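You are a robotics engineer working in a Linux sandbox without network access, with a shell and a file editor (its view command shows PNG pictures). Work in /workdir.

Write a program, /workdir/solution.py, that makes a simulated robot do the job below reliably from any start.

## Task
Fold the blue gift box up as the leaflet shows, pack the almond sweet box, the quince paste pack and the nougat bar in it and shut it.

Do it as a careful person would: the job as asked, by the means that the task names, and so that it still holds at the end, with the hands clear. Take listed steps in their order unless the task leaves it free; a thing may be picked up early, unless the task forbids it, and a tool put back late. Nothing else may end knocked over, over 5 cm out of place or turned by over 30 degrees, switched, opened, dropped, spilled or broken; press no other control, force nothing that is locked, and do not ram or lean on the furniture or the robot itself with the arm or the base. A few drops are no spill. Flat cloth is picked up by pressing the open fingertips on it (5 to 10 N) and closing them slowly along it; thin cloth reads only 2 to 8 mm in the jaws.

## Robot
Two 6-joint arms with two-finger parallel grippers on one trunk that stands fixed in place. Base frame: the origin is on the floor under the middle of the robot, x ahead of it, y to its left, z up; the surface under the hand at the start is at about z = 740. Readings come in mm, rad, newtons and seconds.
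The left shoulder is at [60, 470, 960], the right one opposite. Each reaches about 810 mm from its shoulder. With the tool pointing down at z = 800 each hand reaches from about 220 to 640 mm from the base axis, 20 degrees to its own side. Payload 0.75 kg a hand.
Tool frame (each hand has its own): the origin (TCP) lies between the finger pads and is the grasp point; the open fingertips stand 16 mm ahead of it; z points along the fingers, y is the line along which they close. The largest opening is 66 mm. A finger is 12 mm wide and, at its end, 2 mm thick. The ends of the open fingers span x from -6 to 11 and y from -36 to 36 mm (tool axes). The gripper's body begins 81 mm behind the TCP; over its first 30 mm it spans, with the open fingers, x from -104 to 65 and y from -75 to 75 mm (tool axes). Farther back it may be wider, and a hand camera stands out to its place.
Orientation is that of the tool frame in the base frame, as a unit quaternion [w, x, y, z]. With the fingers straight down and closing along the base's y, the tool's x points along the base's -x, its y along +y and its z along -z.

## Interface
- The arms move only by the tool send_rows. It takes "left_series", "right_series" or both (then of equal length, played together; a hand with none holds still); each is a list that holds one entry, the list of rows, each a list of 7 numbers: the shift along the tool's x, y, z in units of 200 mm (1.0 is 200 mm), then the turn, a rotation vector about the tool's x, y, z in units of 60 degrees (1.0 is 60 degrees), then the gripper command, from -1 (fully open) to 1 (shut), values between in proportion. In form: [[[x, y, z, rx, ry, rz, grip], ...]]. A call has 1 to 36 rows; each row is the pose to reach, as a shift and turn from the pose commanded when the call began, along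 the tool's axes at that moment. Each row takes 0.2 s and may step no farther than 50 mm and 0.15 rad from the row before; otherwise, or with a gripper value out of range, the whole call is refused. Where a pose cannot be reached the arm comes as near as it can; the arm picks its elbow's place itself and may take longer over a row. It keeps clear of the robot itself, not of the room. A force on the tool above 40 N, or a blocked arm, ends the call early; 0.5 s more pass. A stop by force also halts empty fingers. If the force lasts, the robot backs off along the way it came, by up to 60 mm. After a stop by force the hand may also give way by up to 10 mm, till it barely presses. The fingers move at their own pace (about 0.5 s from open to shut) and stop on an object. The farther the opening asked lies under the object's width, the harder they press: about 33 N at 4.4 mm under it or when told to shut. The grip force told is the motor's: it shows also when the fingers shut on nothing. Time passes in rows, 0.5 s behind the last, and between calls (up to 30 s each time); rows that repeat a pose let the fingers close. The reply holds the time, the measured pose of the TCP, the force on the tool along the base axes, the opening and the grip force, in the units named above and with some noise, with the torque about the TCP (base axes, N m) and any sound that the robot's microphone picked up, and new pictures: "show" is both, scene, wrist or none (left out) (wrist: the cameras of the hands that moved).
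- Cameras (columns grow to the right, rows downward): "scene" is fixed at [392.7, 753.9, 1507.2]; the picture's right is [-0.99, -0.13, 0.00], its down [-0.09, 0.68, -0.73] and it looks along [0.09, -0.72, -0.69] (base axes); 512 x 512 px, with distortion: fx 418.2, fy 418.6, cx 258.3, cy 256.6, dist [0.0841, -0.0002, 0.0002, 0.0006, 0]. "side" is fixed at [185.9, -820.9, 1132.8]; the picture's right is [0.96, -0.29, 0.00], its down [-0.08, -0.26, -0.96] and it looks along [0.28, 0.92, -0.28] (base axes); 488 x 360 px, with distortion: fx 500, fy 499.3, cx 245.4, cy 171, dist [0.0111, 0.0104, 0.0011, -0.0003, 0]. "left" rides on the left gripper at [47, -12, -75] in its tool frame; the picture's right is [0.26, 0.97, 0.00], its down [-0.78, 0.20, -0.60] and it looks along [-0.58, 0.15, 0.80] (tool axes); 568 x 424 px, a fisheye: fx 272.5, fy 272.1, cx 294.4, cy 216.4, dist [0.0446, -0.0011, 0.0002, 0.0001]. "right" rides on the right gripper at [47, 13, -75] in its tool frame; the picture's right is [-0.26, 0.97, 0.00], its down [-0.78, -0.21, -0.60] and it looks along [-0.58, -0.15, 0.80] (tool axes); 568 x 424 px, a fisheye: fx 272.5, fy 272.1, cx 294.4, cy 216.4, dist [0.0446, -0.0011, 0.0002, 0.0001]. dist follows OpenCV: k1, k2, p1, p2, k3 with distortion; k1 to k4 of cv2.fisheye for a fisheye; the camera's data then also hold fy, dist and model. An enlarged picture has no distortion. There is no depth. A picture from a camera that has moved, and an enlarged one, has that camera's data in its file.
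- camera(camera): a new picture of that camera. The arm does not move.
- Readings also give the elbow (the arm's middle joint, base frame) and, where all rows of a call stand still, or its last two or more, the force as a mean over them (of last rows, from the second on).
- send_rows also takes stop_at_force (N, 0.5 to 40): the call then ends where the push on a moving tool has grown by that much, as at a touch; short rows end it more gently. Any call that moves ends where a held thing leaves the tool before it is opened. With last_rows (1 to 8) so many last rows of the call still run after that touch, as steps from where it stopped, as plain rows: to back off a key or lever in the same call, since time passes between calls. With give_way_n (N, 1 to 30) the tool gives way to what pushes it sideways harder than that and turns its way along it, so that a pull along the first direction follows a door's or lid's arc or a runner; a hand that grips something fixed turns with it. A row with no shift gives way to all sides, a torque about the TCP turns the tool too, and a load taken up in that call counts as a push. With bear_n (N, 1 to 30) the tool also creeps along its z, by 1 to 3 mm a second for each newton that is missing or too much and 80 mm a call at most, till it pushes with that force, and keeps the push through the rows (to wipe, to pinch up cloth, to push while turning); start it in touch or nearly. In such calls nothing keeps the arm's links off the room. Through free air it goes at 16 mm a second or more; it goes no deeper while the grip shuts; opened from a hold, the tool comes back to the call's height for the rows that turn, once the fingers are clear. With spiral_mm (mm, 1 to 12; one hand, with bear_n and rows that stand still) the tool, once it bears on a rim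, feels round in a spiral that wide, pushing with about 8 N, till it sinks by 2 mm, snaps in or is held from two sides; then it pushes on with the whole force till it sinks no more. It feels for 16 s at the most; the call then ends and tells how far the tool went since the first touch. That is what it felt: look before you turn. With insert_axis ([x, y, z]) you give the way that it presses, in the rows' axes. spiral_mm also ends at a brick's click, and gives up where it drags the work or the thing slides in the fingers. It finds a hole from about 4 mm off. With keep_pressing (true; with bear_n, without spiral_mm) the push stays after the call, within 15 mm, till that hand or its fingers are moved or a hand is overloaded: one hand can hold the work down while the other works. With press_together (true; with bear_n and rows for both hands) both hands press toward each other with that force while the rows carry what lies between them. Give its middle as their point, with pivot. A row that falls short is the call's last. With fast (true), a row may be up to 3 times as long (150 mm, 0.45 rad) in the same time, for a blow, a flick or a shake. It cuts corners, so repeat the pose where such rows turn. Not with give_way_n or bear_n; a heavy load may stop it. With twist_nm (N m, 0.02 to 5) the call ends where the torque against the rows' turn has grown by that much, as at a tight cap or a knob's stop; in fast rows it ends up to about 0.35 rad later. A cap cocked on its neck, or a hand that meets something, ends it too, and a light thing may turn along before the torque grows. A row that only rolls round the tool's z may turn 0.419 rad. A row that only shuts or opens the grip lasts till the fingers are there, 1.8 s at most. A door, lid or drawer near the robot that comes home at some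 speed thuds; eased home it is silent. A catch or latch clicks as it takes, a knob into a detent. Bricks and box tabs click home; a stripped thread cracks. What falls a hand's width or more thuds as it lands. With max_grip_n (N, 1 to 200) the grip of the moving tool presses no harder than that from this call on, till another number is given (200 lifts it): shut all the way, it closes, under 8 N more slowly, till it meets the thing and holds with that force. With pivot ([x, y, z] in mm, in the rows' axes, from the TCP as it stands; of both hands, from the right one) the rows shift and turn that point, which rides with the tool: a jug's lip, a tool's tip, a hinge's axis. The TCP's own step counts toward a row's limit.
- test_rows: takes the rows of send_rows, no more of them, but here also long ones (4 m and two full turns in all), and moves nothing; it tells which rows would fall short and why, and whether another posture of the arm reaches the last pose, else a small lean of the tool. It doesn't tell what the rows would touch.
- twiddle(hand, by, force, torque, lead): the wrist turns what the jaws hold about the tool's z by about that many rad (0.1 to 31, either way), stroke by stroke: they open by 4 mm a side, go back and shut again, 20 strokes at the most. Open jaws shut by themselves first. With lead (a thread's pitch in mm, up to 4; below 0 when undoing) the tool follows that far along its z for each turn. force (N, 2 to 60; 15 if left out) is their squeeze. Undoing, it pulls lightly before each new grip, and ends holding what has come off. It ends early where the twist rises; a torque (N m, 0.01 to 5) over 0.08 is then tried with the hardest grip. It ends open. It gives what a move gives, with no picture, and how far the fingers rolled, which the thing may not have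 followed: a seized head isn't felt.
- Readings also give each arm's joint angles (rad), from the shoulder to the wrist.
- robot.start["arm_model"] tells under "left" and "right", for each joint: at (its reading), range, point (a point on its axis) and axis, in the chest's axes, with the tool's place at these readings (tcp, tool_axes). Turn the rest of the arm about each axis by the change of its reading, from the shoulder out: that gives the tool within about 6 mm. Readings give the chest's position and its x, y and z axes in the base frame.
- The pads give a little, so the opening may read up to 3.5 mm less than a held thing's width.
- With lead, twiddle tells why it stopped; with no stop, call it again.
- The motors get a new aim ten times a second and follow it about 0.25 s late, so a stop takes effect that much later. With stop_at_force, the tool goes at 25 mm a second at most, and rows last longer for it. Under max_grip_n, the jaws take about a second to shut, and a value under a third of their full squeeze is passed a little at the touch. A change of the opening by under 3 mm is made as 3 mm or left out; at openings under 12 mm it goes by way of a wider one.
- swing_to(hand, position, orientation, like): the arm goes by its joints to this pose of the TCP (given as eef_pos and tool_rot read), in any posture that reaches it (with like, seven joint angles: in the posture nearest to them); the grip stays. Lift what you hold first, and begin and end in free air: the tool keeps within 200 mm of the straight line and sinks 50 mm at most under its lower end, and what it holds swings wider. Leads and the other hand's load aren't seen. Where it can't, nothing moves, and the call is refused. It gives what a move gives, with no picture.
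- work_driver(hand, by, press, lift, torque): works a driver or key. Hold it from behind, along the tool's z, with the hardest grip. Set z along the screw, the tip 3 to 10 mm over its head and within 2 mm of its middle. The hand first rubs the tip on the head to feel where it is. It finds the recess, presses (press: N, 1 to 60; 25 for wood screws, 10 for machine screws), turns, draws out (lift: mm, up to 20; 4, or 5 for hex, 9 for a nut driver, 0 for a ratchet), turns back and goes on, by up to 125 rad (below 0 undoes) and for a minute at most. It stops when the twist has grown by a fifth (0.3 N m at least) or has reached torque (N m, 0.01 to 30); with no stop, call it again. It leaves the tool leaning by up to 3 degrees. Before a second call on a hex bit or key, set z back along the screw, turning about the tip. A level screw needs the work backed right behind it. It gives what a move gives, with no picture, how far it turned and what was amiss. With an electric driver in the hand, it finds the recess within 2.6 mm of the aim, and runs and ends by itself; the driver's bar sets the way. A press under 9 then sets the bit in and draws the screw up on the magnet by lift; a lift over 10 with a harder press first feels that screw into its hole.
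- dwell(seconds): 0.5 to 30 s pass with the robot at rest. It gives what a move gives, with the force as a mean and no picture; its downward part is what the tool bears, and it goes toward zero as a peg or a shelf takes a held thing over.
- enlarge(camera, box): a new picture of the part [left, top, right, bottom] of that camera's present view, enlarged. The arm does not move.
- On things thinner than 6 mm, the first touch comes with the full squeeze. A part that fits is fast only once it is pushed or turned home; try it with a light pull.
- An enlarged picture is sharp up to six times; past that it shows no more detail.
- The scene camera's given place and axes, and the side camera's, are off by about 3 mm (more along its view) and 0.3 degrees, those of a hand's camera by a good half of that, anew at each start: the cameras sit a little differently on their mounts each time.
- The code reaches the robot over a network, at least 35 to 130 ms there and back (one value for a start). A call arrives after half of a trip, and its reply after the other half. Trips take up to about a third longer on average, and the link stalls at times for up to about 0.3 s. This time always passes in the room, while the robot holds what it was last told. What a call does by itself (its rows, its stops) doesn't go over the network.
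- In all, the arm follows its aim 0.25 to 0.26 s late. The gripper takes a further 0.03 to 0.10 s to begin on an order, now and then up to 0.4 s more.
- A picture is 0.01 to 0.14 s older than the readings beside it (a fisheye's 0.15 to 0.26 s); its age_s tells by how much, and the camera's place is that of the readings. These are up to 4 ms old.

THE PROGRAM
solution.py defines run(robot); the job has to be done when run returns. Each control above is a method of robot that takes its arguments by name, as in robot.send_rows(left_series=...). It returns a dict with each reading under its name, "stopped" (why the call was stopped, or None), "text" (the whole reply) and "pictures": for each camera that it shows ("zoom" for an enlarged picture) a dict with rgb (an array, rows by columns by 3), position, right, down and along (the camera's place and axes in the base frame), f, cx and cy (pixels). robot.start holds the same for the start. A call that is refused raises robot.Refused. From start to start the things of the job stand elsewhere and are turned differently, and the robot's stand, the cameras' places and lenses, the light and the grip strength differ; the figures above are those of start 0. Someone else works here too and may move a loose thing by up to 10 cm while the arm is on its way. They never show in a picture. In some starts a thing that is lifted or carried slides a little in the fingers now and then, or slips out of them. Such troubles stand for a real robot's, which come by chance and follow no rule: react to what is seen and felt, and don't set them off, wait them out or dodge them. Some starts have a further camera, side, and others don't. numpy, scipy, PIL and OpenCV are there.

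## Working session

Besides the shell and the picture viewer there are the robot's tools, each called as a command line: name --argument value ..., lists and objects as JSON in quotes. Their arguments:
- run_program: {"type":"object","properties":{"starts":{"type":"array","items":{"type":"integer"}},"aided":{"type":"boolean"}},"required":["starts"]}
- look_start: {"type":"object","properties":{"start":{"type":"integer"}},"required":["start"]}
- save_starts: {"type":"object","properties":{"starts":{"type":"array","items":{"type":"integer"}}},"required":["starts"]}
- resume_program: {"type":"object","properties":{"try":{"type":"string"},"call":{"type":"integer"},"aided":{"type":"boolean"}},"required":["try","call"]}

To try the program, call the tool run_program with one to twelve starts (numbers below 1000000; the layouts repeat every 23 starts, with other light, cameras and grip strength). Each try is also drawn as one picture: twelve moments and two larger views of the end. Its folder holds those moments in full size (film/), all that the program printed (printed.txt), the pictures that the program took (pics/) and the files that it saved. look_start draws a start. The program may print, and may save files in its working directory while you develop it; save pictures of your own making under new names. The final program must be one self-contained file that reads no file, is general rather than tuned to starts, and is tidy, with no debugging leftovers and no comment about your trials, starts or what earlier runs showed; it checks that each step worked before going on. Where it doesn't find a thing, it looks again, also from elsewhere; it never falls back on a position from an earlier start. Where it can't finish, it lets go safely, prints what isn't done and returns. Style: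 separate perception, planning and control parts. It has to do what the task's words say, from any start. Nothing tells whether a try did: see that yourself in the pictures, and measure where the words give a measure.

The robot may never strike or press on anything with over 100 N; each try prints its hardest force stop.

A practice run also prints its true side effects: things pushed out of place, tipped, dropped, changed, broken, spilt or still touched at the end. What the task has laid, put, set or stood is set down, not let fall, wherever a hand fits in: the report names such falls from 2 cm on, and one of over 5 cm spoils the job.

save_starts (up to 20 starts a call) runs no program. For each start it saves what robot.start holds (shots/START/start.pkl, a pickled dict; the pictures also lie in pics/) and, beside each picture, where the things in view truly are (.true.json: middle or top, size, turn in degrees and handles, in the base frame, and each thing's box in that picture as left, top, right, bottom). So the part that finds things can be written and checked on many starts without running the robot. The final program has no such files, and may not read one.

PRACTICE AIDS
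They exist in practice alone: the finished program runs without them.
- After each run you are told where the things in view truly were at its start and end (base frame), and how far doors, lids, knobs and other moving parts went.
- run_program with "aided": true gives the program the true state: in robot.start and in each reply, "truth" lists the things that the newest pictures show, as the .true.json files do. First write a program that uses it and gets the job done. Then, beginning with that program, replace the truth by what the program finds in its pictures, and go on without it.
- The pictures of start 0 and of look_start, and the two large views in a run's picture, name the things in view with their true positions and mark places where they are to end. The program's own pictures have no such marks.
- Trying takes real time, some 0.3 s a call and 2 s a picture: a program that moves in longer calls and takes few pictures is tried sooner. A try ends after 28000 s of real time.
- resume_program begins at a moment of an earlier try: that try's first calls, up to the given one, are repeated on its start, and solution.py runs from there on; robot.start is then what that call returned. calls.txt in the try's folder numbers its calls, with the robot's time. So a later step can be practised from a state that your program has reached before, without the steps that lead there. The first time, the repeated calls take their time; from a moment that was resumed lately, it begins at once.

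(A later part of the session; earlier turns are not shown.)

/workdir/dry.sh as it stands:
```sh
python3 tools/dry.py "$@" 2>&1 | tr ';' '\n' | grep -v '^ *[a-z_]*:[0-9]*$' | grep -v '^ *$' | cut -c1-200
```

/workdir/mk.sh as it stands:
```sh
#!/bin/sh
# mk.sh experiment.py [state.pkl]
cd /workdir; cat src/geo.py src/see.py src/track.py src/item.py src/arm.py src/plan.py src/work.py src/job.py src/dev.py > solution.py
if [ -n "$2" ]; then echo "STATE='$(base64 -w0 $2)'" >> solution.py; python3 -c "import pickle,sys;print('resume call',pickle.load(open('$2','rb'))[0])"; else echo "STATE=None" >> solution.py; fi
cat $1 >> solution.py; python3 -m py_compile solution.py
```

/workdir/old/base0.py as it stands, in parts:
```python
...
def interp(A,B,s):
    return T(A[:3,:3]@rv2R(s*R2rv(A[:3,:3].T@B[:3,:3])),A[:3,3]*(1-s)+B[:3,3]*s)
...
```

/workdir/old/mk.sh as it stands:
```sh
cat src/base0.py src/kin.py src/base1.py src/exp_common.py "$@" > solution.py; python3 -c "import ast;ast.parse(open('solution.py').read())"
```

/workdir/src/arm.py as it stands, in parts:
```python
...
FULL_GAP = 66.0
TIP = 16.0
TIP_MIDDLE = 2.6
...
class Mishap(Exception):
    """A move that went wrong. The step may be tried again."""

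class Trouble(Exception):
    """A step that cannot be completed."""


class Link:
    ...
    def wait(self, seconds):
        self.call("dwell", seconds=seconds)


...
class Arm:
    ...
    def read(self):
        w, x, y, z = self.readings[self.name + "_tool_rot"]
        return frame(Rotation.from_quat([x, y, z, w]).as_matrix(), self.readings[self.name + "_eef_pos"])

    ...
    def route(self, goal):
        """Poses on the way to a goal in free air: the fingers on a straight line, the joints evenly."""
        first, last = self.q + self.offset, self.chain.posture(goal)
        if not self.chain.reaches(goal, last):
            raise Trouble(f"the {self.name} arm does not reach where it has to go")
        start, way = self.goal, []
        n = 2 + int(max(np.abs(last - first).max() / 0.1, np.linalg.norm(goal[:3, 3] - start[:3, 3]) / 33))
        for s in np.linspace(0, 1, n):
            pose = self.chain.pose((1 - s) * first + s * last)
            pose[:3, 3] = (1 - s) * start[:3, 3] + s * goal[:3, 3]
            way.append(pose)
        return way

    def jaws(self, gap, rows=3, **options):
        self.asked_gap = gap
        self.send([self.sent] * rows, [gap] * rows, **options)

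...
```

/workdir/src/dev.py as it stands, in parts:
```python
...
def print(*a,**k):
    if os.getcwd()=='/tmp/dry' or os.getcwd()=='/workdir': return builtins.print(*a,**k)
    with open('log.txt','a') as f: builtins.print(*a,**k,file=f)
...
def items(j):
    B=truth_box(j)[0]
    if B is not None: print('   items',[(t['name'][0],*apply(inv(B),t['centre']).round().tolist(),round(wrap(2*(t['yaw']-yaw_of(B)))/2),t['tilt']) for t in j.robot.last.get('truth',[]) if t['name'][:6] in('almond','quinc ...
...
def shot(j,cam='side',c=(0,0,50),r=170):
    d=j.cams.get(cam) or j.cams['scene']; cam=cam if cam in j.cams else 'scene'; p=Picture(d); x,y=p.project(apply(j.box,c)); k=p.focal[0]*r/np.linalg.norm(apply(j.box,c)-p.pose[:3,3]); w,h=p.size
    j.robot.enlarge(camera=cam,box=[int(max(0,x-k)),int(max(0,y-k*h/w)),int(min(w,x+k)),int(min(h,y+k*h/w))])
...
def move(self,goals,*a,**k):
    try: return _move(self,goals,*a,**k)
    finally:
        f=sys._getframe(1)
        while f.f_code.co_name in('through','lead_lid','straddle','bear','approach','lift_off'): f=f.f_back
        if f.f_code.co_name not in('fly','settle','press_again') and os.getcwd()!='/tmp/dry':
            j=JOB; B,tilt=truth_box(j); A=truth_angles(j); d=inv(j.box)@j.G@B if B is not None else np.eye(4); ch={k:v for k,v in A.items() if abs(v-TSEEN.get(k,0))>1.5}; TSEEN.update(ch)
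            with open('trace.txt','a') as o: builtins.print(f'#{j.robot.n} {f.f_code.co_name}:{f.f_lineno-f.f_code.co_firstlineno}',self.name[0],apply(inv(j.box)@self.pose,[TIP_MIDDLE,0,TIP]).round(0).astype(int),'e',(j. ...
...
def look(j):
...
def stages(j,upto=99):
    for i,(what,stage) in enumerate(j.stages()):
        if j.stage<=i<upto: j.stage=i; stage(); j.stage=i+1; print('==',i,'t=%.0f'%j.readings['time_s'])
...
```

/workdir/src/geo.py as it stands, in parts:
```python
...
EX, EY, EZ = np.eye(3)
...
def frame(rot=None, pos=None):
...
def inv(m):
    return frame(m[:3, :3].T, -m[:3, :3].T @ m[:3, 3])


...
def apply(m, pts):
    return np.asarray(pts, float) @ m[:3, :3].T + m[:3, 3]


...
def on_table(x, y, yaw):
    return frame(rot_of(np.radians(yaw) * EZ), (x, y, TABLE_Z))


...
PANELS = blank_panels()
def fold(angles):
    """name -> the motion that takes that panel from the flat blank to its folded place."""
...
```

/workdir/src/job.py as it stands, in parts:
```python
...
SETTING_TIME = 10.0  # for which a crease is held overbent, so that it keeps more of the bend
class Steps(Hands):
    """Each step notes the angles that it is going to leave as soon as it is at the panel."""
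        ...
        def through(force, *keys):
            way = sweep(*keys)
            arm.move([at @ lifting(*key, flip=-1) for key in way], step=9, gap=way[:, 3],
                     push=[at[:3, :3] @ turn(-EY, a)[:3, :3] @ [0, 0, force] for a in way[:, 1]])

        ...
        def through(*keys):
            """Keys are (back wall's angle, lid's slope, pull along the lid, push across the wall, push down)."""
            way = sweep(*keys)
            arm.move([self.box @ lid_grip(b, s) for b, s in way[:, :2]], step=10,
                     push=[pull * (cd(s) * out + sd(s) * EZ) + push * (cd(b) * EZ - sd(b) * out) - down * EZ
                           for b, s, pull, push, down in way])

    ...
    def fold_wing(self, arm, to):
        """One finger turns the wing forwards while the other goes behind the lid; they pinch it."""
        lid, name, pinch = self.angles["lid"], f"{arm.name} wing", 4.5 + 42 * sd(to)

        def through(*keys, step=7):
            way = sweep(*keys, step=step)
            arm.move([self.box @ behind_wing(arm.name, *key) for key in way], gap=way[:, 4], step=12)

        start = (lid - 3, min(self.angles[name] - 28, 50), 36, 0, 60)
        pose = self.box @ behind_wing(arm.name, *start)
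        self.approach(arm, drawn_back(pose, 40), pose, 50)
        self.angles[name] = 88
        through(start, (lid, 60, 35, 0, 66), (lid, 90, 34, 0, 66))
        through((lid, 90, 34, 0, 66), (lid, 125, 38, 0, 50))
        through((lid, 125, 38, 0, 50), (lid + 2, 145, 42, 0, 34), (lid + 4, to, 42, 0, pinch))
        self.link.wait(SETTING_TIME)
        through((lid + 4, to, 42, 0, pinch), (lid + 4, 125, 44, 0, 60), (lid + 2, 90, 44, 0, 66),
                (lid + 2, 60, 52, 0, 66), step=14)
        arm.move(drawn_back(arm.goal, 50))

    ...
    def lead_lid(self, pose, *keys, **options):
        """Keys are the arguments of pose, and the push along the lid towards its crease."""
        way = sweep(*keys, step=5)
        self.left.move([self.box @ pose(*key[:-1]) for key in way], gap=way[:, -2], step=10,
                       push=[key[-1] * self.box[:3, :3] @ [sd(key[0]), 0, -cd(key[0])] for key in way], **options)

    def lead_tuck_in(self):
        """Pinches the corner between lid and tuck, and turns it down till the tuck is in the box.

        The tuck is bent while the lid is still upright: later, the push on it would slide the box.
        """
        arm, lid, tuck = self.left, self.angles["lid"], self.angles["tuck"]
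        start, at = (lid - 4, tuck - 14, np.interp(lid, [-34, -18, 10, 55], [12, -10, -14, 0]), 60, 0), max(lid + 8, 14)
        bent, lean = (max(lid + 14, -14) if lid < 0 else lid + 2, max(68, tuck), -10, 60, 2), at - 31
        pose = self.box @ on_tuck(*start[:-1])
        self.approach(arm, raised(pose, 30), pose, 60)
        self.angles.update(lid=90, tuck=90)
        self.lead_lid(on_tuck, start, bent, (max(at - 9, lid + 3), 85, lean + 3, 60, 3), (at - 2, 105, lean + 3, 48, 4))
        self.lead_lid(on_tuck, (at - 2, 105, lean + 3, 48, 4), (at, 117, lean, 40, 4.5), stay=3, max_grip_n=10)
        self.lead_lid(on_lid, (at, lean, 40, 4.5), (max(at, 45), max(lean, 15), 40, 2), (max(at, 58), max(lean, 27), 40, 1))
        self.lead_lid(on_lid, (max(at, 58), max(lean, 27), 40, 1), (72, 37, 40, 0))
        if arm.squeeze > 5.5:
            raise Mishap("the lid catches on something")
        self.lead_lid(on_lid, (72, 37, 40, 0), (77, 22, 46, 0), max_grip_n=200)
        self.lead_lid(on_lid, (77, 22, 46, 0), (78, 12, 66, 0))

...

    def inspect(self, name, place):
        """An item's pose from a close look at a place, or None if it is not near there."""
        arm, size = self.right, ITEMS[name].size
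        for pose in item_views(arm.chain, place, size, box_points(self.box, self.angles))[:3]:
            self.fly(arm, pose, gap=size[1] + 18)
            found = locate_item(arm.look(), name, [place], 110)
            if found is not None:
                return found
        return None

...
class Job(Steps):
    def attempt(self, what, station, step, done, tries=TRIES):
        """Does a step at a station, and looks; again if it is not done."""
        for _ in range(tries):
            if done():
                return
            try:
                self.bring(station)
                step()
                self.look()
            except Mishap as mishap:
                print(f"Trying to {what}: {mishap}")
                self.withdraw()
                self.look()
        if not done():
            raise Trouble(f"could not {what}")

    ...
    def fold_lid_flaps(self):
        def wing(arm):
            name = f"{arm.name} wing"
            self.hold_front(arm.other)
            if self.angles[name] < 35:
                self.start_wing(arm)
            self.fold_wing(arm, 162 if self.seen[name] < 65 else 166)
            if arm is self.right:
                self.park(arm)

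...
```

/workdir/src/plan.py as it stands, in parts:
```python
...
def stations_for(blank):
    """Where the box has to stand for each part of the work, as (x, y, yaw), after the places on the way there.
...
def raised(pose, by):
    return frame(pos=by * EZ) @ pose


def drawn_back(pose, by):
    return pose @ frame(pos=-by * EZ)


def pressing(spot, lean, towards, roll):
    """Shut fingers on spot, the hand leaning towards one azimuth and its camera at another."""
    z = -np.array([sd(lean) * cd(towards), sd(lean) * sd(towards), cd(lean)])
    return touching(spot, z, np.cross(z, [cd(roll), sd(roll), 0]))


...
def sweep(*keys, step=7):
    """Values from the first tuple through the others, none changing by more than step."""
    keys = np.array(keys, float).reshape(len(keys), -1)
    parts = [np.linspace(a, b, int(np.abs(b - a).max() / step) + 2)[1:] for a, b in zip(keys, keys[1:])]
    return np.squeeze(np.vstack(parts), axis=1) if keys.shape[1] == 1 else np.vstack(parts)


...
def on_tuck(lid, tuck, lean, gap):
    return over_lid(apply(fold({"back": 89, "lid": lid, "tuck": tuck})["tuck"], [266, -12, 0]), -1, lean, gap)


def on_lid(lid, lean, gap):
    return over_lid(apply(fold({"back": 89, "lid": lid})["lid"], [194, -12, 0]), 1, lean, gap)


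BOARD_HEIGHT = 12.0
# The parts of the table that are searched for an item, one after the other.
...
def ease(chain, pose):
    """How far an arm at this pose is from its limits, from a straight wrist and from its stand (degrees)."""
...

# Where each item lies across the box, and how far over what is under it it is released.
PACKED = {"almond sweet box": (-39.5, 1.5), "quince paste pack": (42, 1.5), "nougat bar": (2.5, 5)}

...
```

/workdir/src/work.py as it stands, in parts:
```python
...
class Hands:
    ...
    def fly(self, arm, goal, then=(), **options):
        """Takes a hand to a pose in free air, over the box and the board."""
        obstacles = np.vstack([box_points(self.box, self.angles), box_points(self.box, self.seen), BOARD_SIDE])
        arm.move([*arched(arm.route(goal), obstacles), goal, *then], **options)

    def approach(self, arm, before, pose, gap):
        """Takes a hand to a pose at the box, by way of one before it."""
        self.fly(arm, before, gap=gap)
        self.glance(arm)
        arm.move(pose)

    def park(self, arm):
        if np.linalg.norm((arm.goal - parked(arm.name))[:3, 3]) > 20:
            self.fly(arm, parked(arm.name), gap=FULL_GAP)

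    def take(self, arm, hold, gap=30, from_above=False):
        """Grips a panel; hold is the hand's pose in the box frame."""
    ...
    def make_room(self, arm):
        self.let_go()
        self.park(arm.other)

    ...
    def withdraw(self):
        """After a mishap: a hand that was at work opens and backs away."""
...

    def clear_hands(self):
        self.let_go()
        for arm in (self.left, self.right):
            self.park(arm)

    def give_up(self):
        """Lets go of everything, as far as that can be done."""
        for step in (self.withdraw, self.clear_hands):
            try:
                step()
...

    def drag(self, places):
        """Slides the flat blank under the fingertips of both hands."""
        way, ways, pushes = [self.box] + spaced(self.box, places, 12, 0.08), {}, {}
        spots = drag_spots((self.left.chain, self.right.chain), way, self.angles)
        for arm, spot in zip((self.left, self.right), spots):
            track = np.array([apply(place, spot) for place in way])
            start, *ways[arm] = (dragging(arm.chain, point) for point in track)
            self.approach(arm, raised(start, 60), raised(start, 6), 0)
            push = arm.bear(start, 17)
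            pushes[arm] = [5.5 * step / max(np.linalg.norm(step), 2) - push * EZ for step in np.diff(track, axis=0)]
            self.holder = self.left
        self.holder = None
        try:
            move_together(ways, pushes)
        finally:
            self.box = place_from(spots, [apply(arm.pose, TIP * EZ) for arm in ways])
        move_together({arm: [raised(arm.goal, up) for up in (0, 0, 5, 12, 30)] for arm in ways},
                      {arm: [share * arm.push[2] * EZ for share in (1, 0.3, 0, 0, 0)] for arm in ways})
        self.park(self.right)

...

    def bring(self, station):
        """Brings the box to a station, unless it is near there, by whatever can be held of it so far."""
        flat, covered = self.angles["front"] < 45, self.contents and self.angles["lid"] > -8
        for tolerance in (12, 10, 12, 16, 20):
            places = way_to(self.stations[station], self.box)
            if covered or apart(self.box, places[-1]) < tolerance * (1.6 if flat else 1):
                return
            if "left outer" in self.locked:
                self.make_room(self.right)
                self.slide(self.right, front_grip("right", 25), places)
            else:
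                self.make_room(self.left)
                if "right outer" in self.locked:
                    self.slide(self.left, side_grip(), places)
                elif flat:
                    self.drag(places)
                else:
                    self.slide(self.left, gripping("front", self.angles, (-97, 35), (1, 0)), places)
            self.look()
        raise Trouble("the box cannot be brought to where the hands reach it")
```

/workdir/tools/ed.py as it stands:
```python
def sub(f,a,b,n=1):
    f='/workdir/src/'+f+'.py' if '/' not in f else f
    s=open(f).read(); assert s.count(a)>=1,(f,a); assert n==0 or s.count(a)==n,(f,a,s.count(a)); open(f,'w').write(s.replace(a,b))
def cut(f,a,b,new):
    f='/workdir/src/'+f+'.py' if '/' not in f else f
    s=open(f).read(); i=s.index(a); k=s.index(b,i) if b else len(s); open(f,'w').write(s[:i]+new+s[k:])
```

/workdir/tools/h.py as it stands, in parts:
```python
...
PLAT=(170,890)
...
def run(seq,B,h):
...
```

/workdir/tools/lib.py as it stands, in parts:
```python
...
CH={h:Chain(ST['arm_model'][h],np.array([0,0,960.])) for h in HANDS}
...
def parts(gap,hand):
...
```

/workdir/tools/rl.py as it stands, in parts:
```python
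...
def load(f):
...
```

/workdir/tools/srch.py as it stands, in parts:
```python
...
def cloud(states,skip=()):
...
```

```bash
cd /workdir; cp -r src old/src_073; python3 - <<'E'
exec(open('/workdir/tools/ed.py').read())
sub('plan','"nougat bar": (2.5, 5)}','"nougat bar": (2.5, 12)}')
sub('plan','''# Where each item lies across the box, and how far over what is under it it is released.
''','''# Where each item lies across the box, and how far over what is under it it is released. The last
# goes between the others: fingers that went down with it would spread them under the lid's wings.
''')
sub('job','''        through((lid + 4, to, 42, 0, pinch), (lid + 4, 125, 44, 0, 60), (lid + 2, 90, 44, 0, 66),
                (lid + 2, 60, 52, 0, 66), step=14)''','''        through((lid + 4, to, 42, 0, pinch), (lid - 2, 130, 38, 0, 48), (-31, 100, 37, 0, 62), (-31, 80, 38, 0, 66),
                (-31, 60, 50, 0, 66), step=10)''')
sub('job','162 if self.seen[name] < 65 else 166','159 if self.seen[name] < 65 else 161')
sub('work','''            pushes[arm] = [5.5 * step / max(np.linalg.norm(step), 2) - push * EZ for step in np.diff(track, axis=0)]
''','''            headings = [step / max(np.linalg.norm(step), 2) for step in np.diff(track, axis=0)]
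            # Leaning fingers that are pushed ahead press harder by themselves.
            pushes[arm] = [5.5 * heading - push * np.clip(1 - 1.6 * heading @ pose[:3, 2], 0.5, 1) * EZ
                           for heading, pose in zip(headings, ways[arm])]
''')
cut('job','    def lead_tuck_in(self):','    def inspect(self','''    def pinch_tuck(self):
        """Bends the tuck, and takes the corner between it and the lid in the jaws. Returns the lid's angle.

        The push on the tuck slides the box unless the lid is nearly upright, or the other hand stops it.
        """
        lid, tuck = self.angles["lid"], self.angles["tuck"]
        at = np.clip(lid + 8, 14, 40)
        lean = at - 31
        start = (lid - 4, tuck - 14, np.interp(lid, [-34, -18, 10, 55], [12, -10, -14, 0]), 60, 0)
        bent = (np.interp(lid, [-28, 0, 48], [-14, 14, 46]), max(68, tuck), np.interp(lid, [10, 55], [-10, 8]), 60, 2)
        square, acute = (np.clip(lid + 3, at - 9, at + 2), 85, lean + 3, 60, 3), (at - 2, 105, lean + 3, 48, 4)
        if lid > 10:
            self.approach(self.right, self.box @ backstop(40), self.box @ backstop(0), 0)
            self.holder = self.right
        pose = self.box @ on_tuck(*start[:-1])
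        self.approach(self.left, raised(pose, 30), pose, 60)
        self.angles.update(lid=90, tuck=90)
        self.lead_lid(on_tuck, start, bent, square, acute)
        self.lead_lid(on_tuck, acute, (at, 117, lean, 40, 4.5), stay=3, max_grip_n=10)
        if self.holder is None:
            self.box = self.box @ frame(pos=12 * EX)
        else:
            self.right.move(self.box @ backstop(40))
            self.holder = None
        return at

    def lead_tuck_in(self):
        """Turns the pinched corner down till the tuck is in the box; pinched harder if it lands on the wall."""
        at = self.pinch_tuck()
        self.lead_lid(on_lid, (at, at - 31, 37, 4.5), (45, 14, 37, 2))
        for gap in (37, 32):
            self.lead_lid(on_lid, (45, 14, gap, 2), (58, 27, gap, 1), (72, 37, gap, 0))
            if (self.left.pose - self.left.goal)[2, 3] < 9:
                self.lead_lid(on_lid, (72, 37, gap, 0), (77, 22, 46, 0), max_grip_n=200)
                self.lead_lid(on_lid, (77, 22, 46, 0), (78, 12, 66, 0))
                return
            self.lead_lid(on_lid, (72, 37, gap, 0), (58, 27, gap, 1), (45, 14, gap, 2))
        raise Mishap("the lid catches on something")

    def shut_lid(self):
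        arm = self.left
        self.make_room(arm)
        if self.angles["lid"] < 68:
            self.lead_tuck_in()
        else:
            self.fly(arm, self.box @ on_lid(60, 12, 66), gap=FULL_GAP)
            self.angles.update(lid=90, tuck=90)
        self.lead_lid(on_lid, (78, 12, 66, 0), (93, 12, 66, 0))
        arm.move(arm.goal, push=-6 * EZ)
        self.link.wait(SETTING_TIME)
        arm.move(raised(arm.goal, 50))
        self.park(self.right)

''')
sub('plan','''BOARD_HEIGHT = 12.0''','''def backstop(distance):
    """Shut fingers so far behind the back wall, near its top."""
    return pressing([58 + distance, -12, 48], 52, -52, -52)


BOARD_HEIGHT = 12.0''')
E
cat > /tmp/t3.py <<'E'
exec(open('/workdir/tools/h.py').read())
for box in ((352,106,-10),(365,108,-10),(380,110,-12)):
  B=on_table(*box)
  for lean,tow,roll in ((52,-52,-52),(52,-52,128),(55,-60,-60),(50,-65,-65),(55,-70,-70),(55,-65,-20),(55,-65,-110),(60,-60,-60)):
    seq=[pressing([58+d,-12,48],lean,tow,roll) for d in (40,0)]
    out=[]
    for lid in (30,54):
        T=cloud([{**base,'lid':lid,'tuck':60,'left wing':93,'right wing':93}])
        out.append({k:round(T.query(apply(seq[1],v))[0].min()) for k,v in parts(0,'right').items()})
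    print(box,lean,tow,roll,run(seq,B,'right'),[round(ease(CH['right'],B@P)) for P in seq],min(v for k,v in out[0].items() if k[0]!='f'),{k:v for k,v in out[1].items() if v<25})
E
cat tools/srch.py | head -40; python3 /tmp/t3.py
```

```text
exec(open('/workdir/tools/lib.py').read())
from scipy.spatial import cKDTree
import itertools
def _fill(o,d=5):
    g=np.stack(np.meshgrid(np.arange(o[:,0].min(),o[:,0].max()+1,d),np.arange(o[:,1].min(),o[:,1].max()+1,d)),-1).reshape(-1,2)
    e=np.array([p for p,_ in edge_points(o,4)]+list(o)); P=np.vstack([g[poly_d(o,g)==0],e]); return np.c_[P,np.full(len(P),1.5)]
FILL={n:_fill(p[3]) for n,p in PANELS.items()}
def cloud(states,skip=()):
    out=[]; global CLOUDN; CLOUDN=[]
    for a in states:
        F=fold(a); N=[n for n in PANELS if np.abs(F[n]-np.eye(4)).max()>1e-6 and n not in skip]
        out+=[apply(F[n],FILL[n]) for n in N]; CLOUDN+=sum([[short(n)]*len(FILL[n]) for n in N],[])
    return cKDTree(np.vstack(out))
_PC={}
def body(hand,gap):
    if (hand,gap) not in _PC:
        p=parts(gap,hand); p={k:v[::2] for k,v in p.items()}; _PC[hand,gap]=(np.vstack(list(p.values())),np.concatenate([[k]*len(v) for k,v in p.items()]))
    return _PC[hand,gap]
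def hands_tree(L): return cKDTree(np.vstack([apply(P,body(h,g)[0]) for h,P,g in L]))
def score(hand,P,gap,B,tree=None,others=None,tipfree=0,reach=590):
    """returns dict of clearances"""
    W=B@P; q=CH[hand].posture(W)
    if not CH[hand].reaches(W,q): return None
    pts=CH[hand].links(q)[1]; X0,names=body(hand,gap); X=apply(P,X0); o={}
    if np.linalg.norm(pts[4]-pts[1])>reach: return None
    fore=np.array([pts[2]*s+pts[4]*(1-s) for s in np.linspace(0,1,10)])
    nf=X0[:,2]<-60; o['table']=X[nf,2].min()
    Xw=apply(B,X); f=lambda Y:np.hypot(np.maximum(Y[:,0]-PLAT[0],0),np.maximum(Y[:,2]-PLAT[1],0)).min()
    o['plat']=min(f(Xw),f(fore)-32)-15
    m=X0[:,2]<16-tipfree+1e-6
    if tree is not None:
        d=tree.query(X[m])[0]-1.5; o['box:'+names[m][d.argmin()]]=d.min()
    if others is not None: o['other']=others.query(X)[0].min()-15
    o['jl']=np.degrees(min((q-CH[hand].range[:,0]).min(),(CH[hand].range[:,1]-q).min()))*2
    o['j5']=np.degrees(abs(q[4]))*2-20
    return o
def best(cands,n=6):
    R=[(min(o.values()),k,o) for k,o in cands if o]; R.sort(key=lambda r:-r[0])
    for s,k,o in R[:n]: print(round(s),k,{a:int(b) for a,b in o.items()})
def lean_pose(spot,lean,az,roll):
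(352, 106, -10) 52 -52 -52 X j4 50..68 j5 85..156 j6 -76..357 r606 [-90, -90] 19 {'f+': 1, 'f-': 1}
(352, 106, -10) 52 -52 128 X j4 62..168 j5 133..136 j6 518..1003 r606 [-90, -90] 21 {'f+': 1, 'f-': 1}
(352, 106, -10) 55 -60 -60 X j4 59..63 j5 57..63 j6 -99..-93 r590 [-90, 8] 14 {'f+': 1, 'f-': 1}
(352, 106, -10) 50 -65 -65  j4 54..58 j5 51..57 j6 -93..-88 r581 [5, 11] 4 {'f+': 1, 'f-': 1, 'rail': 23}
(352, 106, -10) 55 -70 -70  j4 65..70 j5 45..50 j6 -102..-96 r564 [8, 13] 4 {'f+': 1, 'f-': 1, 'rail': 19, 'cam': 20}
(352, 106, -10) 55 -65 -20  j4 63..68 j5 50..55 j6 -163..-157 r570 [6, 12] 11 {'f+': 0, 'f-': 1, 'rail': 22}
(352, 106, -10) 55 -65 -110  j4 61..66 j5 52..58 j6 -40..-33 r582 [3, 9] 15 {'f+': 1, 'f-': 2, 'cam': 23}
(352, 106, -10) 60 -60 -60 X j4 65..70 j5 58..64 j6 -106..-98 r588 [-90, 7] 19 {'f+': 1, 'f-': 1, 'rail': 23}
(365, 108, -10) 52 -52 -52 X j4 52..53 j5 72..72 j6 -93..-89 r601 [-90, -90] 19 {'f+': 1, 'f-': 1}
(365, 108, -10) 52 -52 128 X j4 51..56 j5 79..147 j6 96..522 r606 [-90, -90] 21 {'f+': 1, 'f-': 1}
(365, 108, -10) 55 -60 -60 X j4 56..61 j5 59..67 j6 -97..-87 r602 [-90, 5] 14 {'f+': 1, 'f-': 1}
(365, 108, -10) 50 -65 -65 X j4 52..56 j5 53..60 j6 -90..-84 r592 [-90, 9] 4 {'f+': 1, 'f-': 1, 'rail': 23}
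(365, 108, -10) 55 -70 -70  j4 62..68 j5 47..52 j6 -99..-93 r575 [5, 11] 4 {'f+': 1, 'f-': 1, 'rail': 19, 'cam': 20}
(365, 108, -10) 55 -65 -20  j4 61..66 j5 52..57 j6 -160..-154 r581 [3, 10] 11 {'f+': 0, 'f-': 1, 'rail': 22}
(365, 108, -10) 55 -65 -110 X j4 58..64 j5 54..60 j6 -37..-29 r593 [-90, 7] 15 {'f+': 1, 'f-': 2, 'cam': 23}
(365, 108, -10) 60 -60 -60 X j4 63..68 j5 60..67 j6 -102..-93 r599 [-90, 4] 19 {'f+': 1, 'f-': 1, 'rail': 23}
(380, 110, -12) 52 -52 -52 X j4 35..50 j5 78..121 j6 -83..316 r606 [-90, -90] 19 {'f+': 1, 'f-': 1}
(380, 110, -12) 52 -52 128 X j4 45..50 j5 78..136 j6 97..509 r606 [-90, -90] 21 {'f+': 1, 'f-': 1}
(380, 110, -12) 55 -60 -60 X j4 54..61 j5 59..70 j6 -94..-81 r606 [-90, 3] 14 {'f+': 1, 'f-': 1}
(380, 110, -12) 50 -65 -65 X j4 51..55 j5 53..61 j6 -88..-81 r597 [-90, 7] 4 {'f+': 1, 'f-': 1, 'rail': 23}
(380, 110, -12) 55 -70 -70  j4 61..67 j5 46..52 j6 -97..-91 r579 [4, 10] 4 {'f+': 1, 'f-': 1, 'rail': 19, 'cam': 20}
(380, 110, -12) 55 -65 -20 X j4 60..65 j5 51..57 j6 -158..-152 r586 [-90, 8] 11 {'f+': 0, 'f-': 1, 'rail': 22}
(380, 110, -12) 55 -65 -110 X j4 57..63 j5 53..61 j6 -34..-26 r598 [-90, 5] 15 {'f+': 1, 'f-': 2, 'cam': 23}
(380, 110, -12) 60 -60 -60 X j4 62..68 j5 59..67 j6 -100..-89 r603 [-90, 3] 19 {'f+': 1, 'f-': 1, 'rail': 23}
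```

```bash
cd /workdir; cat > /tmp/t3.py <<'E'
exec(open('/workdir/tools/h.py').read())
T=cloud([{**base,'lid':lid,'tuck':60,'left wing':93,'right wing':93} for lid in (33,54)])
R=[]
PT=parts(0,'right')
for lean,tow,roll,v in itertools.product((55,62,68),(-62,-68,-74),(-25,-50,-75,-100),(-20,)):
    seq=[pressing([58+d,v,48],lean,tow,roll) for d in (22,0)]
    e=min(ease(CH['right'],on_table(*b)@P) for P in seq for b in ((352,106,-10),(378,110,-10)))
    cl={k:round(T.query(apply(seq[1],x))[0].min()) for k,x in PT.items() if k[0]!='f'}
    X=np.vstack([apply(seq[1],PT[k]) for k in('f+','f-')]); X=X[(X[:,2]<66)&(X[:,1]>-88)]; i=X[:,0].argmin()
    tb=min(apply(seq[1],x)[:,2].min() for x in PT.values())
    R.append((round(e),lean,tow,roll,v,min(cl.values()),X[i].round().tolist(),round(tb)))
for r in sorted(R,key=lambda r:-min(r[0]*2,r[5]))[:14]: print(r)
E
python3 /tmp/t3.py
```

```text
(10, 62, -74, -50, -20, 20, [42.0, -40.0, 65.0], 35)
(9, 62, -74, -75, -20, 16, [48.0, -74.0, 64.0], 46)
(7, 55, -68, -25, -20, 17, [42.0, -52.0, 66.0], 41)
(7, 68, -74, -75, -20, 21, [48.0, -74.0, 63.0], 35)
(6, 55, -68, -50, -20, 20, [47.0, -28.0, 64.0], 48)
(6, 62, -68, -50, -20, 25, [46.0, -37.0, 66.0], 42)
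(6, 68, -74, -25, -20, 21, [37.0, -85.0, 59.0], 11)
(6, 68, -74, -100, -20, 17, [49.0, -46.0, 65.0], 19)
(10, 55, -74, -50, -20, 11, [44.0, -31.0, 65.0], 48)
(6, 55, -68, -75, -20, 10, [51.0, -61.0, 65.0], 48)
(5, 62, -68, -75, -20, 17, [50.0, -76.0, 65.0], 47)
(8, 62, -74, -100, -20, 10, [48.0, -45.0, 65.0], 34)
(10, 55, -74, -75, -20, 9, [48.0, -75.0, 66.0], 48)
(4, 55, -68, -100, -20, 8, [51.0, -38.0, 64.0], 46)
```

```bash
cd /workdir; python3 - <<'E'
exec(open('/workdir/tools/ed.py').read())
cut('plan','def backstop(distance):','BOARD_HEIGHT = 12.0','''def backstop():
    """The side of the right hand's shut fingers against the top of the back wall."""
    return pressing([70, -20, 48], 62, -68, -50)


''')
sub('job','''            self.approach(self.right, self.box @ backstop(40), self.box @ backstop(0), 0)
''','''            self.approach(self.right, drawn_back(self.box @ backstop(), 70), self.box @ backstop(), 0)
''')
sub('job','''            self.right.move(self.box @ backstop(40))
''','''            self.right.move(drawn_back(self.right.goal, 70))
''')
E
cat > x/t.py <<'E'
def experiment(j):
    j.box=on_table(*eval(os.environ.get('AT','356,106,-10'))); j.stations=stations_for(on_table(377,130,0))
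    j.angles.update({k:np.float64(90) for k in PANELS}); j.angles.update({'lid':np.float64(os.environ['LID']),'tuck':np.float64(50),'left wing':93,'right wing':93}); j.seen=dict(j.angles)
    j.park(j.left); j.park(j.right)
    _l=Steps.lead_lid
    def ll(s,pose,*keys,**o):
        way=sweep(*keys,step=5)
        if pose is on_tuck:
            for k in way[::3]:
                P=on_tuck(*k[:-1]); L=inv(fold({'back':89,'lid':k[0]})['lid'])
                builtins.print(np.round(k),'rear tip in lid',apply(L@P,[TIP_MIDDLE,k[3]/2,TIP]).round())
        _l(s,pose,*keys,**o)
    Steps.lead_lid=ll
    j.shut_lid()
E
sh mk.sh x/t.py; for l in 54 33 -30; do echo LID $l; LID=$l BOARD=-60 sh dry.sh; done
```

```text
LID 54
[49. 41.  1. 60.  0.] rear tip in lid [214. -12. -17.]
[48. 54.  4. 60.  1.] rear tip in lid [212. -12. -14.]
[46. 68.  8. 60.  2.] rear tip in lid [208. -12. -13.]
[43. 81. 11. 60.  3.] rear tip in lid [206. -12. -15.]
[40. 93. 12. 55.  3.] rear tip in lid [204. -12. -11.]
[ 38. 105.  12.  48.   4.] rear tip in lid [202. -12.  -7.]
[ 39. 109.  11.  45.   4.] rear tip in lid [199. -12.  -4.]
time 43.30000000000006
LID 33
[30. 41. -6. 60.  0.] rear tip in lid [224. -12. -25.]
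[33. 54. -3. 60.  1.] rear tip in lid [217. -12. -19.]
[36. 68. -1. 60.  2.] rear tip in lid [210. -12. -14.]
[36. 81.  9. 60.  3.] rear tip in lid [211. -12. -17.]
[37. 93. 12. 55.  3.] rear tip in lid [207. -12. -13.]
[ 38. 105.  12.  48.   4.] rear tip in lid [202. -12.  -7.]
[ 39. 109.  11.  45.   4.] rear tip in lid [199. -12.  -4.]
time 43.70000000000006
LID -30
TROUBLE the left arm does not reach where it has to go
time 4.800000000000001
```

```bash
cd /workdir; cat > /tmp/t4.py <<'E'
exec(open('/workdir/tools/h.py').read())
c=CH['left']
for lid in (-26,-30,-34,-38):
  for box in ((340,104,-12),(346,100,-12),(352,104,-12),(346,96,-16),(346,104,-6),(356,106,-10)):
    B=on_table(*box); o=[]
    for keys in ([12,-10],[18,-4],[24,0]):
        lean=np.interp(lid,[-34,-18,10,55],[*keys,-14,0]); P=B@on_tuck(lid-4,52-14,lean,60)
        o.append([round(ease(c,X)) for X in(raised(P,30),raised(P,18),P)])
    print(lid,box,o)
E
python3 /tmp/t4.py
```

```text
-26 (340, 104, -12) [[22, 23, 24], [25, 26, 26], [27, 27, 28]]
-26 (346, 100, -12) [[16, 19, 21], [21, 22, 24], [24, 25, 25]]
-26 (352, 104, -12) [[8, 17, 20], [20, 22, 23], [23, 24, 25]]
-26 (346, 96, -16) [[-90, -90, 15], [8, 18, 20], [20, 22, 23]]
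-26 (346, 104, -6) [[25, 25, 26], [26, 27, 27], [27, 28, 28]]
-26 (356, 106, -10) [[15, 19, 20], [21, 22, 23], [23, 24, 25]]
-30 (340, 104, -12) [[21, 22, 23], [25, 25, 26], [31, 31, 31]]
-30 (346, 100, -12) [[11, 18, 20], [21, 22, 23], [29, 29, 29]]
-30 (352, 104, -12) [[-90, 17, 19], [20, 21, 23], [28, 29, 29]]
-30 (346, 96, -16) [[-90, -90, 15], [15, 19, 20], [27, 27, 27]]
-30 (346, 104, -6) [[23, 24, 25], [25, 26, 26], [31, 31, 31]]
-30 (356, 106, -10) [[9, 17, 20], [20, 22, 23], [28, 29, 29]]
-34 (340, 104, -12) [[20, 22, 23], [29, 29, 29], [34, 34, 34]]
-34 (346, 100, -12) [[9, 17, 19], [26, 27, 27], [32, 32, 32]]
-34 (352, 104, -12) [[-90, 16, 19], [26, 26, 27], [32, 32, 32]]
-34 (346, 96, -16) [[-90, -90, 15], [24, 25, 25], [31, 31, 31]]
-34 (346, 104, -6) [[21, 22, 23], [29, 29, 29], [34, 34, 34]]
-34 (356, 106, -10) [[-90, 16, 19], [26, 26, 27], [32, 32, 32]]
-38 (340, 104, -12) [[16, 18, 20], [27, 27, 27], [32, 32, 32]]
-38 (346, 100, -12) [[-90, 7, 16], [24, 24, 25], [30, 30, 30]]
-38 (352, 104, -12) [[-90, -90, 15], [23, 24, 24], [30, 30, 30]]
-38 (346, 96, -16) [[-90, -90, -90], [21, 22, 22], [29, 29, 29]]
-38 (346, 104, -6) [[18, 19, 21], [27, 27, 27], [32, 32, 32]]
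-38 (356, 106, -10) [[-90, -90, 15], [23, 24, 24], [30, 30, 30]]
```

```bash
cd /workdir; python3 - <<'E'
exec(open('/workdir/tools/ed.py').read())
sub('job','[12, -10, -14, 0]','[19, -2, -14, 0]')
sub('arm','''class Trouble(Exception):''','''class OutOfReach(Mishap):
    """A pose that the arm cannot take."""


class Trouble(Exception):''')
sub('arm','raise Trouble(f"the {self.name} arm does not reach','raise OutOfReach(f"the {self.name} arm does not reach')
sub('work','''    def bring(self, station):
        """Brings the box to a station, unless it is near there, by whatever can be held of it so far."""''','''    def bring(self, station, near):
        """Brings the box to a station, unless it is so near there, by whatever can be held of it so far."""''')
sub('work','for tolerance in (12, 10, 12, 16, 20):','for tolerance in (near, 10, 12, 16, 20):')
sub('work','''    def clear_hands(self):''','''    def recover(self):
        for _ in range(3):
            try:
                self.withdraw()
                return self.look()
            except Mishap as mishap:
                print(f"Backing away: {mishap}")
        raise Trouble("the hands cannot get clear")

    def clear_hands(self):''')
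cut('job','''        for _ in range(tries):
            if done():''','''        if not done():''','''        near = 12
        for _ in range(tries):
            if done():
                return
            try:
                self.bring(station, near)
                near = 12
                step()
                self.look()
            except Mishap as mishap:
                print(f"Trying to {what}: {mishap}")
                near = 2 if isinstance(mishap, OutOfReach) else 12
                self.recover()
''')
E
cat src/track.py; python3 -c "
import pickle
for n in (5,11): print(n,pickle.load(open(f'/workdir/shots/{n}/start.pkl','rb'))['left_eef_pos'])"
```

```text
# ---------------------------------------------------------------- perception: the box at any stage
def panel_rings():
    """For each panel: points round its outline, the outward normals of the sides between them,
    and which of those sides are cut (and so show the brown core of the card)."""
    rings = []
    for name, (parent, point, axis, outline) in PANELS.items():
        ring = np.vstack([np.linspace(a, b, int(np.linalg.norm(b - a) / 18) + 2)[:-1]
                          for a, b in zip(outline, np.roll(outline, -1, axis=0))])
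        sides = np.roll(ring, -1, axis=0) - ring
        middles = ring + sides / 2
        normals = sides[:, ::-1] * [1, -1]
        normals *= np.sign(np.sum(normals * (middles - ring.mean(0))))
        cut = np.ones(len(ring), bool)
        for other, (above, at, along, _) in PANELS.items():
            if above == name or (other == name and parent):
                cut &= np.abs((middles - at[:2]) @ np.cross(EZ, along)[:2]) > 0.6
        rings.append((np.vstack([np.c_[ring, np.full(len(ring), z)] for z in (0, CARD)]), normals, cut))
    return rings


RINGS = panel_rings()
SLOTS = np.array([[(su * u, sv * v, CARD) for u, v in ((17.7, 79.7), (41.7, 79.7), (41.7, 84.3), (17.7, 84.3))]
                  for su in (1, -1) for sv in (1, -1)])


def back_to_front(places, corners, pixels):
    """The order in which to paint the panels, given in the camera's frame."""
    normals = np.array([m[:3, 2] for m in places])
    offsets = np.array([m[:3, 2] @ apply(m, CARD / 2 * EZ) for m in places])
    heights = [(points @ normals.T - offsets) * -np.sign(offsets) for points in corners]
    behind, before = np.array([h.max(0) < 3.5 for h in heights]), np.array([h.min(0) > -3.5 for h in heights])
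    low, high = np.array([p.min(0) for p in pixels]), np.array([p.max(0) for p in pixels])
    hides = ~behind & ~before.T & ((low[:, None] < high) & (high[:, None] > low)).all(2)
    left, order = list(range(len(places))), []
    while left:
        order.append(left.pop(int(np.argmin(hides[np.ix_(left, left)].sum(1)))))
    return order


def blue_share(rgb):
    """From 0 to 1: how surely each pixel shows the box's blue, in any light."""
    return np.clip((blueness(rgb) / (20.0 + rgb[..., 2] + rgb[..., 0]) + 0.02) / 0.18, 0, 1).astype(np.float32)


class BoxView:
    """A picture from a hand, to be compared with drawings of the box. hidden are convex bodies in the way."""

    def __init__(self, picture, hidden=()):
        self.picture, self.blue = picture, blue_share(picture.rgb)
        covered = finger_mask(picture)
        for corners in hidden:
            if apply(inv(picture.pose), corners)[:, 2].min() > 10:
                fill_hull(covered, picture, corners)
        grid = np.stack(np.meshgrid(*map(np.arange, picture.size)), -1)
        light = cv2.GaussianBlur(picture.rgb.max(-1).astype(np.float32), (5, 5), 1)
        self.clear = ((covered < 0.5) & picture.holds(grid)) * np.clip((light - 10) / 14, 0, 1)

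    def draw(self, box, angles, zoom):
        """1 where the box would show its blue."""
        base = inv(self.picture.pose) @ box
        places = [base @ m for m in fold(angles).values()]
        corners = [apply(m, ring) for m, (ring, _, _) in zip(places, RINGS)] + [apply(base, SLOTS.reshape(-1, 3))]
        pixels = (16 * ((self.picture.pixels(np.vstack(corners)) + 0.5) * zoom - 0.5)).round().astype(np.int32)
        pixels = np.split(pixels, np.cumsum([len(c) for c in corners[:-1]]))
        image = np.zeros((self.picture.size[::-1] * zoom).astype(int), np.uint8)
        for k in back_to_front(places, corners[:-1], pixels[:-1]):
            (ring, normals, cut), eye = RINGS[k], inv(places[k])[:3, 3]
            under, over = pixels[k].reshape(2, -1, 2)
            after = np.arange(1, len(cut) + 1) % len(cut)
            sides = np.stack([under, under[after], over[after], over], 1)
            facing = ((eye[:2] - ring[:len(cut), :2]) * normals).sum(1) > 0
            for chosen, value in ((facing & ~cut, 255), (facing & cut, 0)):
                if chosen.any():
                    cv2.fillPoly(image, sides[chosen], value, shift=4)
            if abs(eye[2] - CARD / 2) > CARD:
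                cv2.fillPoly(image, [over if eye[2] > 0 else under], 255, shift=4)
            if k == 0:
                cv2.fillPoly(image, pixels[-1].reshape(-1, 4, 2), 0, shift=4)
        return image

    def misfit(self, box, angles, shrink):
        """Drawing less picture, at 1 / shrink of the picture's size."""
        zoom = 2 if shrink < 3 else 1
        drawn = cv2.resize(self.draw(box, angles, zoom), tuple(self.picture.size), interpolation=cv2.INTER_AREA)
        error = (drawn.astype(np.float32) / 255 - self.blue) * self.clear
        return cv2.GaussianBlur(cv2.resize(error, None, fx=1 / shrink, fy=1 / shrink, interpolation=cv2.INTER_AREA),
                                (5, 5), 0.8).ravel() * shrink

    def agreement(self, box, angles):
        """The share of blue, drawn or seen near the drawing, that is both; and the drawn area in pixels."""
        drawn = self.draw(box, angles, 1) / np.float32(255)
        near = cv2.dilate(drawn, np.ones((25, 25), np.uint8)) * self.clear
        return ((np.minimum(drawn, self.blue) * near).sum() / (1 + (np.maximum(drawn, self.blue) * near).sum()),
                (drawn * self.clear).sum())


def disagreement(views, box, angles, shrink=2):
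    return sum(np.square(view.misfit(box, angles, shrink)).sum() for view in views)


def refine_box(views, box, angles, free, shrinks=(8, 8, 4, 4, 4, 2, 2, 2), firm=0.01):
    """Fits the box's place and the angles of the free creases; firm is the cost of changing them."""
    def state(x):
        return box @ frame(rot_of(np.radians(x[2] / 2) * EZ), [x[0], x[1], 0]), {
            **angles, **{name: angles.get(name, 0) + 1.5 * d for name, d in zip(free, x[3:])}}

    def misfit(x, shrink):
        return np.concatenate([view.misfit(*state(x), shrink) for view in views])

    def slope(x, r, axis, shrink):
        """Of the misfit along one axis, from a step that moves no edge farther than it is blurred."""
        for step in (0.4 + shrink / 4) * np.array([1, 0.4, 0.16]):
            change = misfit(x + step * axis, shrink) - r
            if np.abs(change).max() < 0.4 * shrink:
                break
        return change / step

    x = np.zeros(3 + len(free))
    prior = np.r_[np.full(3, firm), np.full(len(free), 0.25 + min(firm, 1))]
    for shrink in shrinks:
        r = misfit(x, shrink)
        jac = np.stack([slope(x, r, axis, shrink) for axis in np.eye(len(x))], 1)
        moving = jac.any(1)
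        jac = jac[moving]
        change = -np.linalg.solve(jac.T @ jac + np.diag(prior + 0.3), jac.T @ r[moving] + prior * x)
        x = min((x + s * change for s in (0, 0.5, 1.2, 2.5)),
                key=lambda y: np.square(misfit(y, shrink)).sum() + prior @ y ** 2)
    return state(x)


def search_box(views, box, angles):
    """The likeliest place of a box that has been pushed aside."""
    points = box_points(np.eye(4), angles)[::2]
    shifts = np.mgrid[-140:141:10, -140:141:10, 0:1].reshape(3, -1).T
    maps = [cv2.blur((2 * view.blue - 1.3) * view.clear, (9, 9)) for view in views]
    options = []
    for yaw in range(-60, 61, 6):
        turned = box @ turn(EZ, yaw)
        score = 0
        for view, image in zip(views, maps):
            px = view.picture.project(apply(turned, points) + shifts[:, None])
            score = score + (view.picture.sample(image, px) * view.picture.holds(px)).sum(1)
        options += [frame(pos=shifts[k]) @ turned for k in np.argsort(score)[-3:]]
    return min(options, key=lambda place: disagreement(views, place, angles, 8))


def track_box(views, box, angles, free, before, held=False):
    """The box's place and angles, and how well they explain the views (0 to 1).

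    before gives other angles for some creases: those that they still have if the last step failed.
    held says that a hand has kept the box in its place.
    """
    doubts = [{name: angle} for name, angle in before.items()] + [before] * (len(before) > 1)
    # With all walls up, little of the outline tells a shift of the box from a tilt of its lid.
    firm = 0.01 if angles["left outer"] < 78 else 25 if held else 12

    def agreement(state):
        shares, areas = np.array([view.agreement(*state) for view in views]).T
        return shares @ areas / (1 + areas.sum())

    def resolved(place, found, margin):
        """Tries the doubtful creases at all angles; leaving the expected ones has to pay by margin."""
        for doubt in doubts[::-1]:
            span = max(10, *(abs(doubt[name] - angles[name]) for name in doubt))
            options = [{**found, **{name: angles[name] + s * (doubt[name] - angles[name]) for name in doubt}}
                       for s in np.arange(-21, span + 10, 3) / span]
            found = min([found] + options, key=lambda option: disagreement(views, place, option)
                        + margin * min(1, max(abs(option[name] - angles[name]) for name in doubt) / 30))
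        return found

    def fitted(place):
        place, _ = refine_box(views, place, angles, [], (8, 8, 4, 4), firm)
        return refine_box(views, place, resolved(place, angles, 60), free, firm=firm)

    place, found = fitted(box)
    if agreement((place, found)) < 0.96:
        other = fitted(search_box(views, box, angles))
        if disagreement(views, *other) + 30 * firm < disagreement(views, place, found):
            place, found = other
    best = refine_box(views, place, resolved(place, found, 12), free, (4, 4, 2, 2), firm)
    return *best, agreement(best)
5 [328.9, 130.6, 1046.6]
11 [361.7, 208.8, 992.8]
```

```bash
cd /workdir; cat > x/f2.py <<'E'
def experiment(j):
    if any(np.abs(np.array(j.robot.start['left_eef_pos'])-p).max()<2 for p in([328.9,130.6,1046.6],[361.7,208.8,992.8])) or 'FORCED' in os.environ:
        real=Steps.lead_tuck_in
        def bad(s):
            Steps.lead_tuck_in=real; print('forced miss'); at=s.pinch_tuck()
            s.lead_lid(on_lid,(at,at-31,37,4.5),(45,14,37,2)); s.lead_lid(on_lid,(45,14,37,2),(50,14,66,0),(78,12,66,0),max_grip_n=200)
        Steps.lead_tuck_in=bad
    try: stages(j); j.clear_hands()
    except (Trouble,Mishap) as e: print('TROUBLE',e); j.give_up()
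    shot(j,'scene',r=130)
E
sh mk.sh x/f2.py; (BOARD=-60 sh dry.sh > /tmp/d4.txt & AT="328,51,24" FORCED=1 BOARD=-200 sh dry.sh > /tmp/d1.txt; wait); tail -n 12 /tmp/d[14].txt; grep -c UNREACH /tmp/d[14].txt
```

```text
==> /tmp/d1.txt <==
   DRY ['settle:3', 'pick:14'] right f-/board 0
   DRY ['settle:3', 'pick:14'] right f-/board 0
   DRY ['jaws:2', 'pick:15'] right f-/board 4
   DRY ['put_in:9', 'pack:4'] right rail/front 7
   DRY ['settle:3', 'put_in:10'] right rail/front 6
   far n 0.90
== 5 t=855
   DRY ['start_wing:6', 'wing:4'] left cam/other cam 18
== 6 t=1029
forced miss
== 7 t=1071
time 1073.7000000000833

==> /tmp/d4.txt <==
   DRY ['settle:3', 'pick:14'] right f+/board 0 | right f-/board 0
   DRY ['jaws:2', 'pick:15'] right f+/board 0 | right f-/board 0
   DRY ['put_in:9', 'pack:4'] right rail/front 7
   DRY ['settle:3', 'put_in:10'] right rail/front 6
   far n 0.90
   DRY ['pick:13', 'pack:2'] right f+/board 0 | right f-/board 0
   DRY ['jaws:2', 'pick:15'] right f+/board 0 | right f-/board 0
== 5 t=844
   DRY ['start_wing:6', 'wing:4'] left cam/other cam 18
== 6 t=1018
== 7 t=1061
time 1064.5000000000816
/tmp/d1.txt:0
/tmp/d4.txt:0
```

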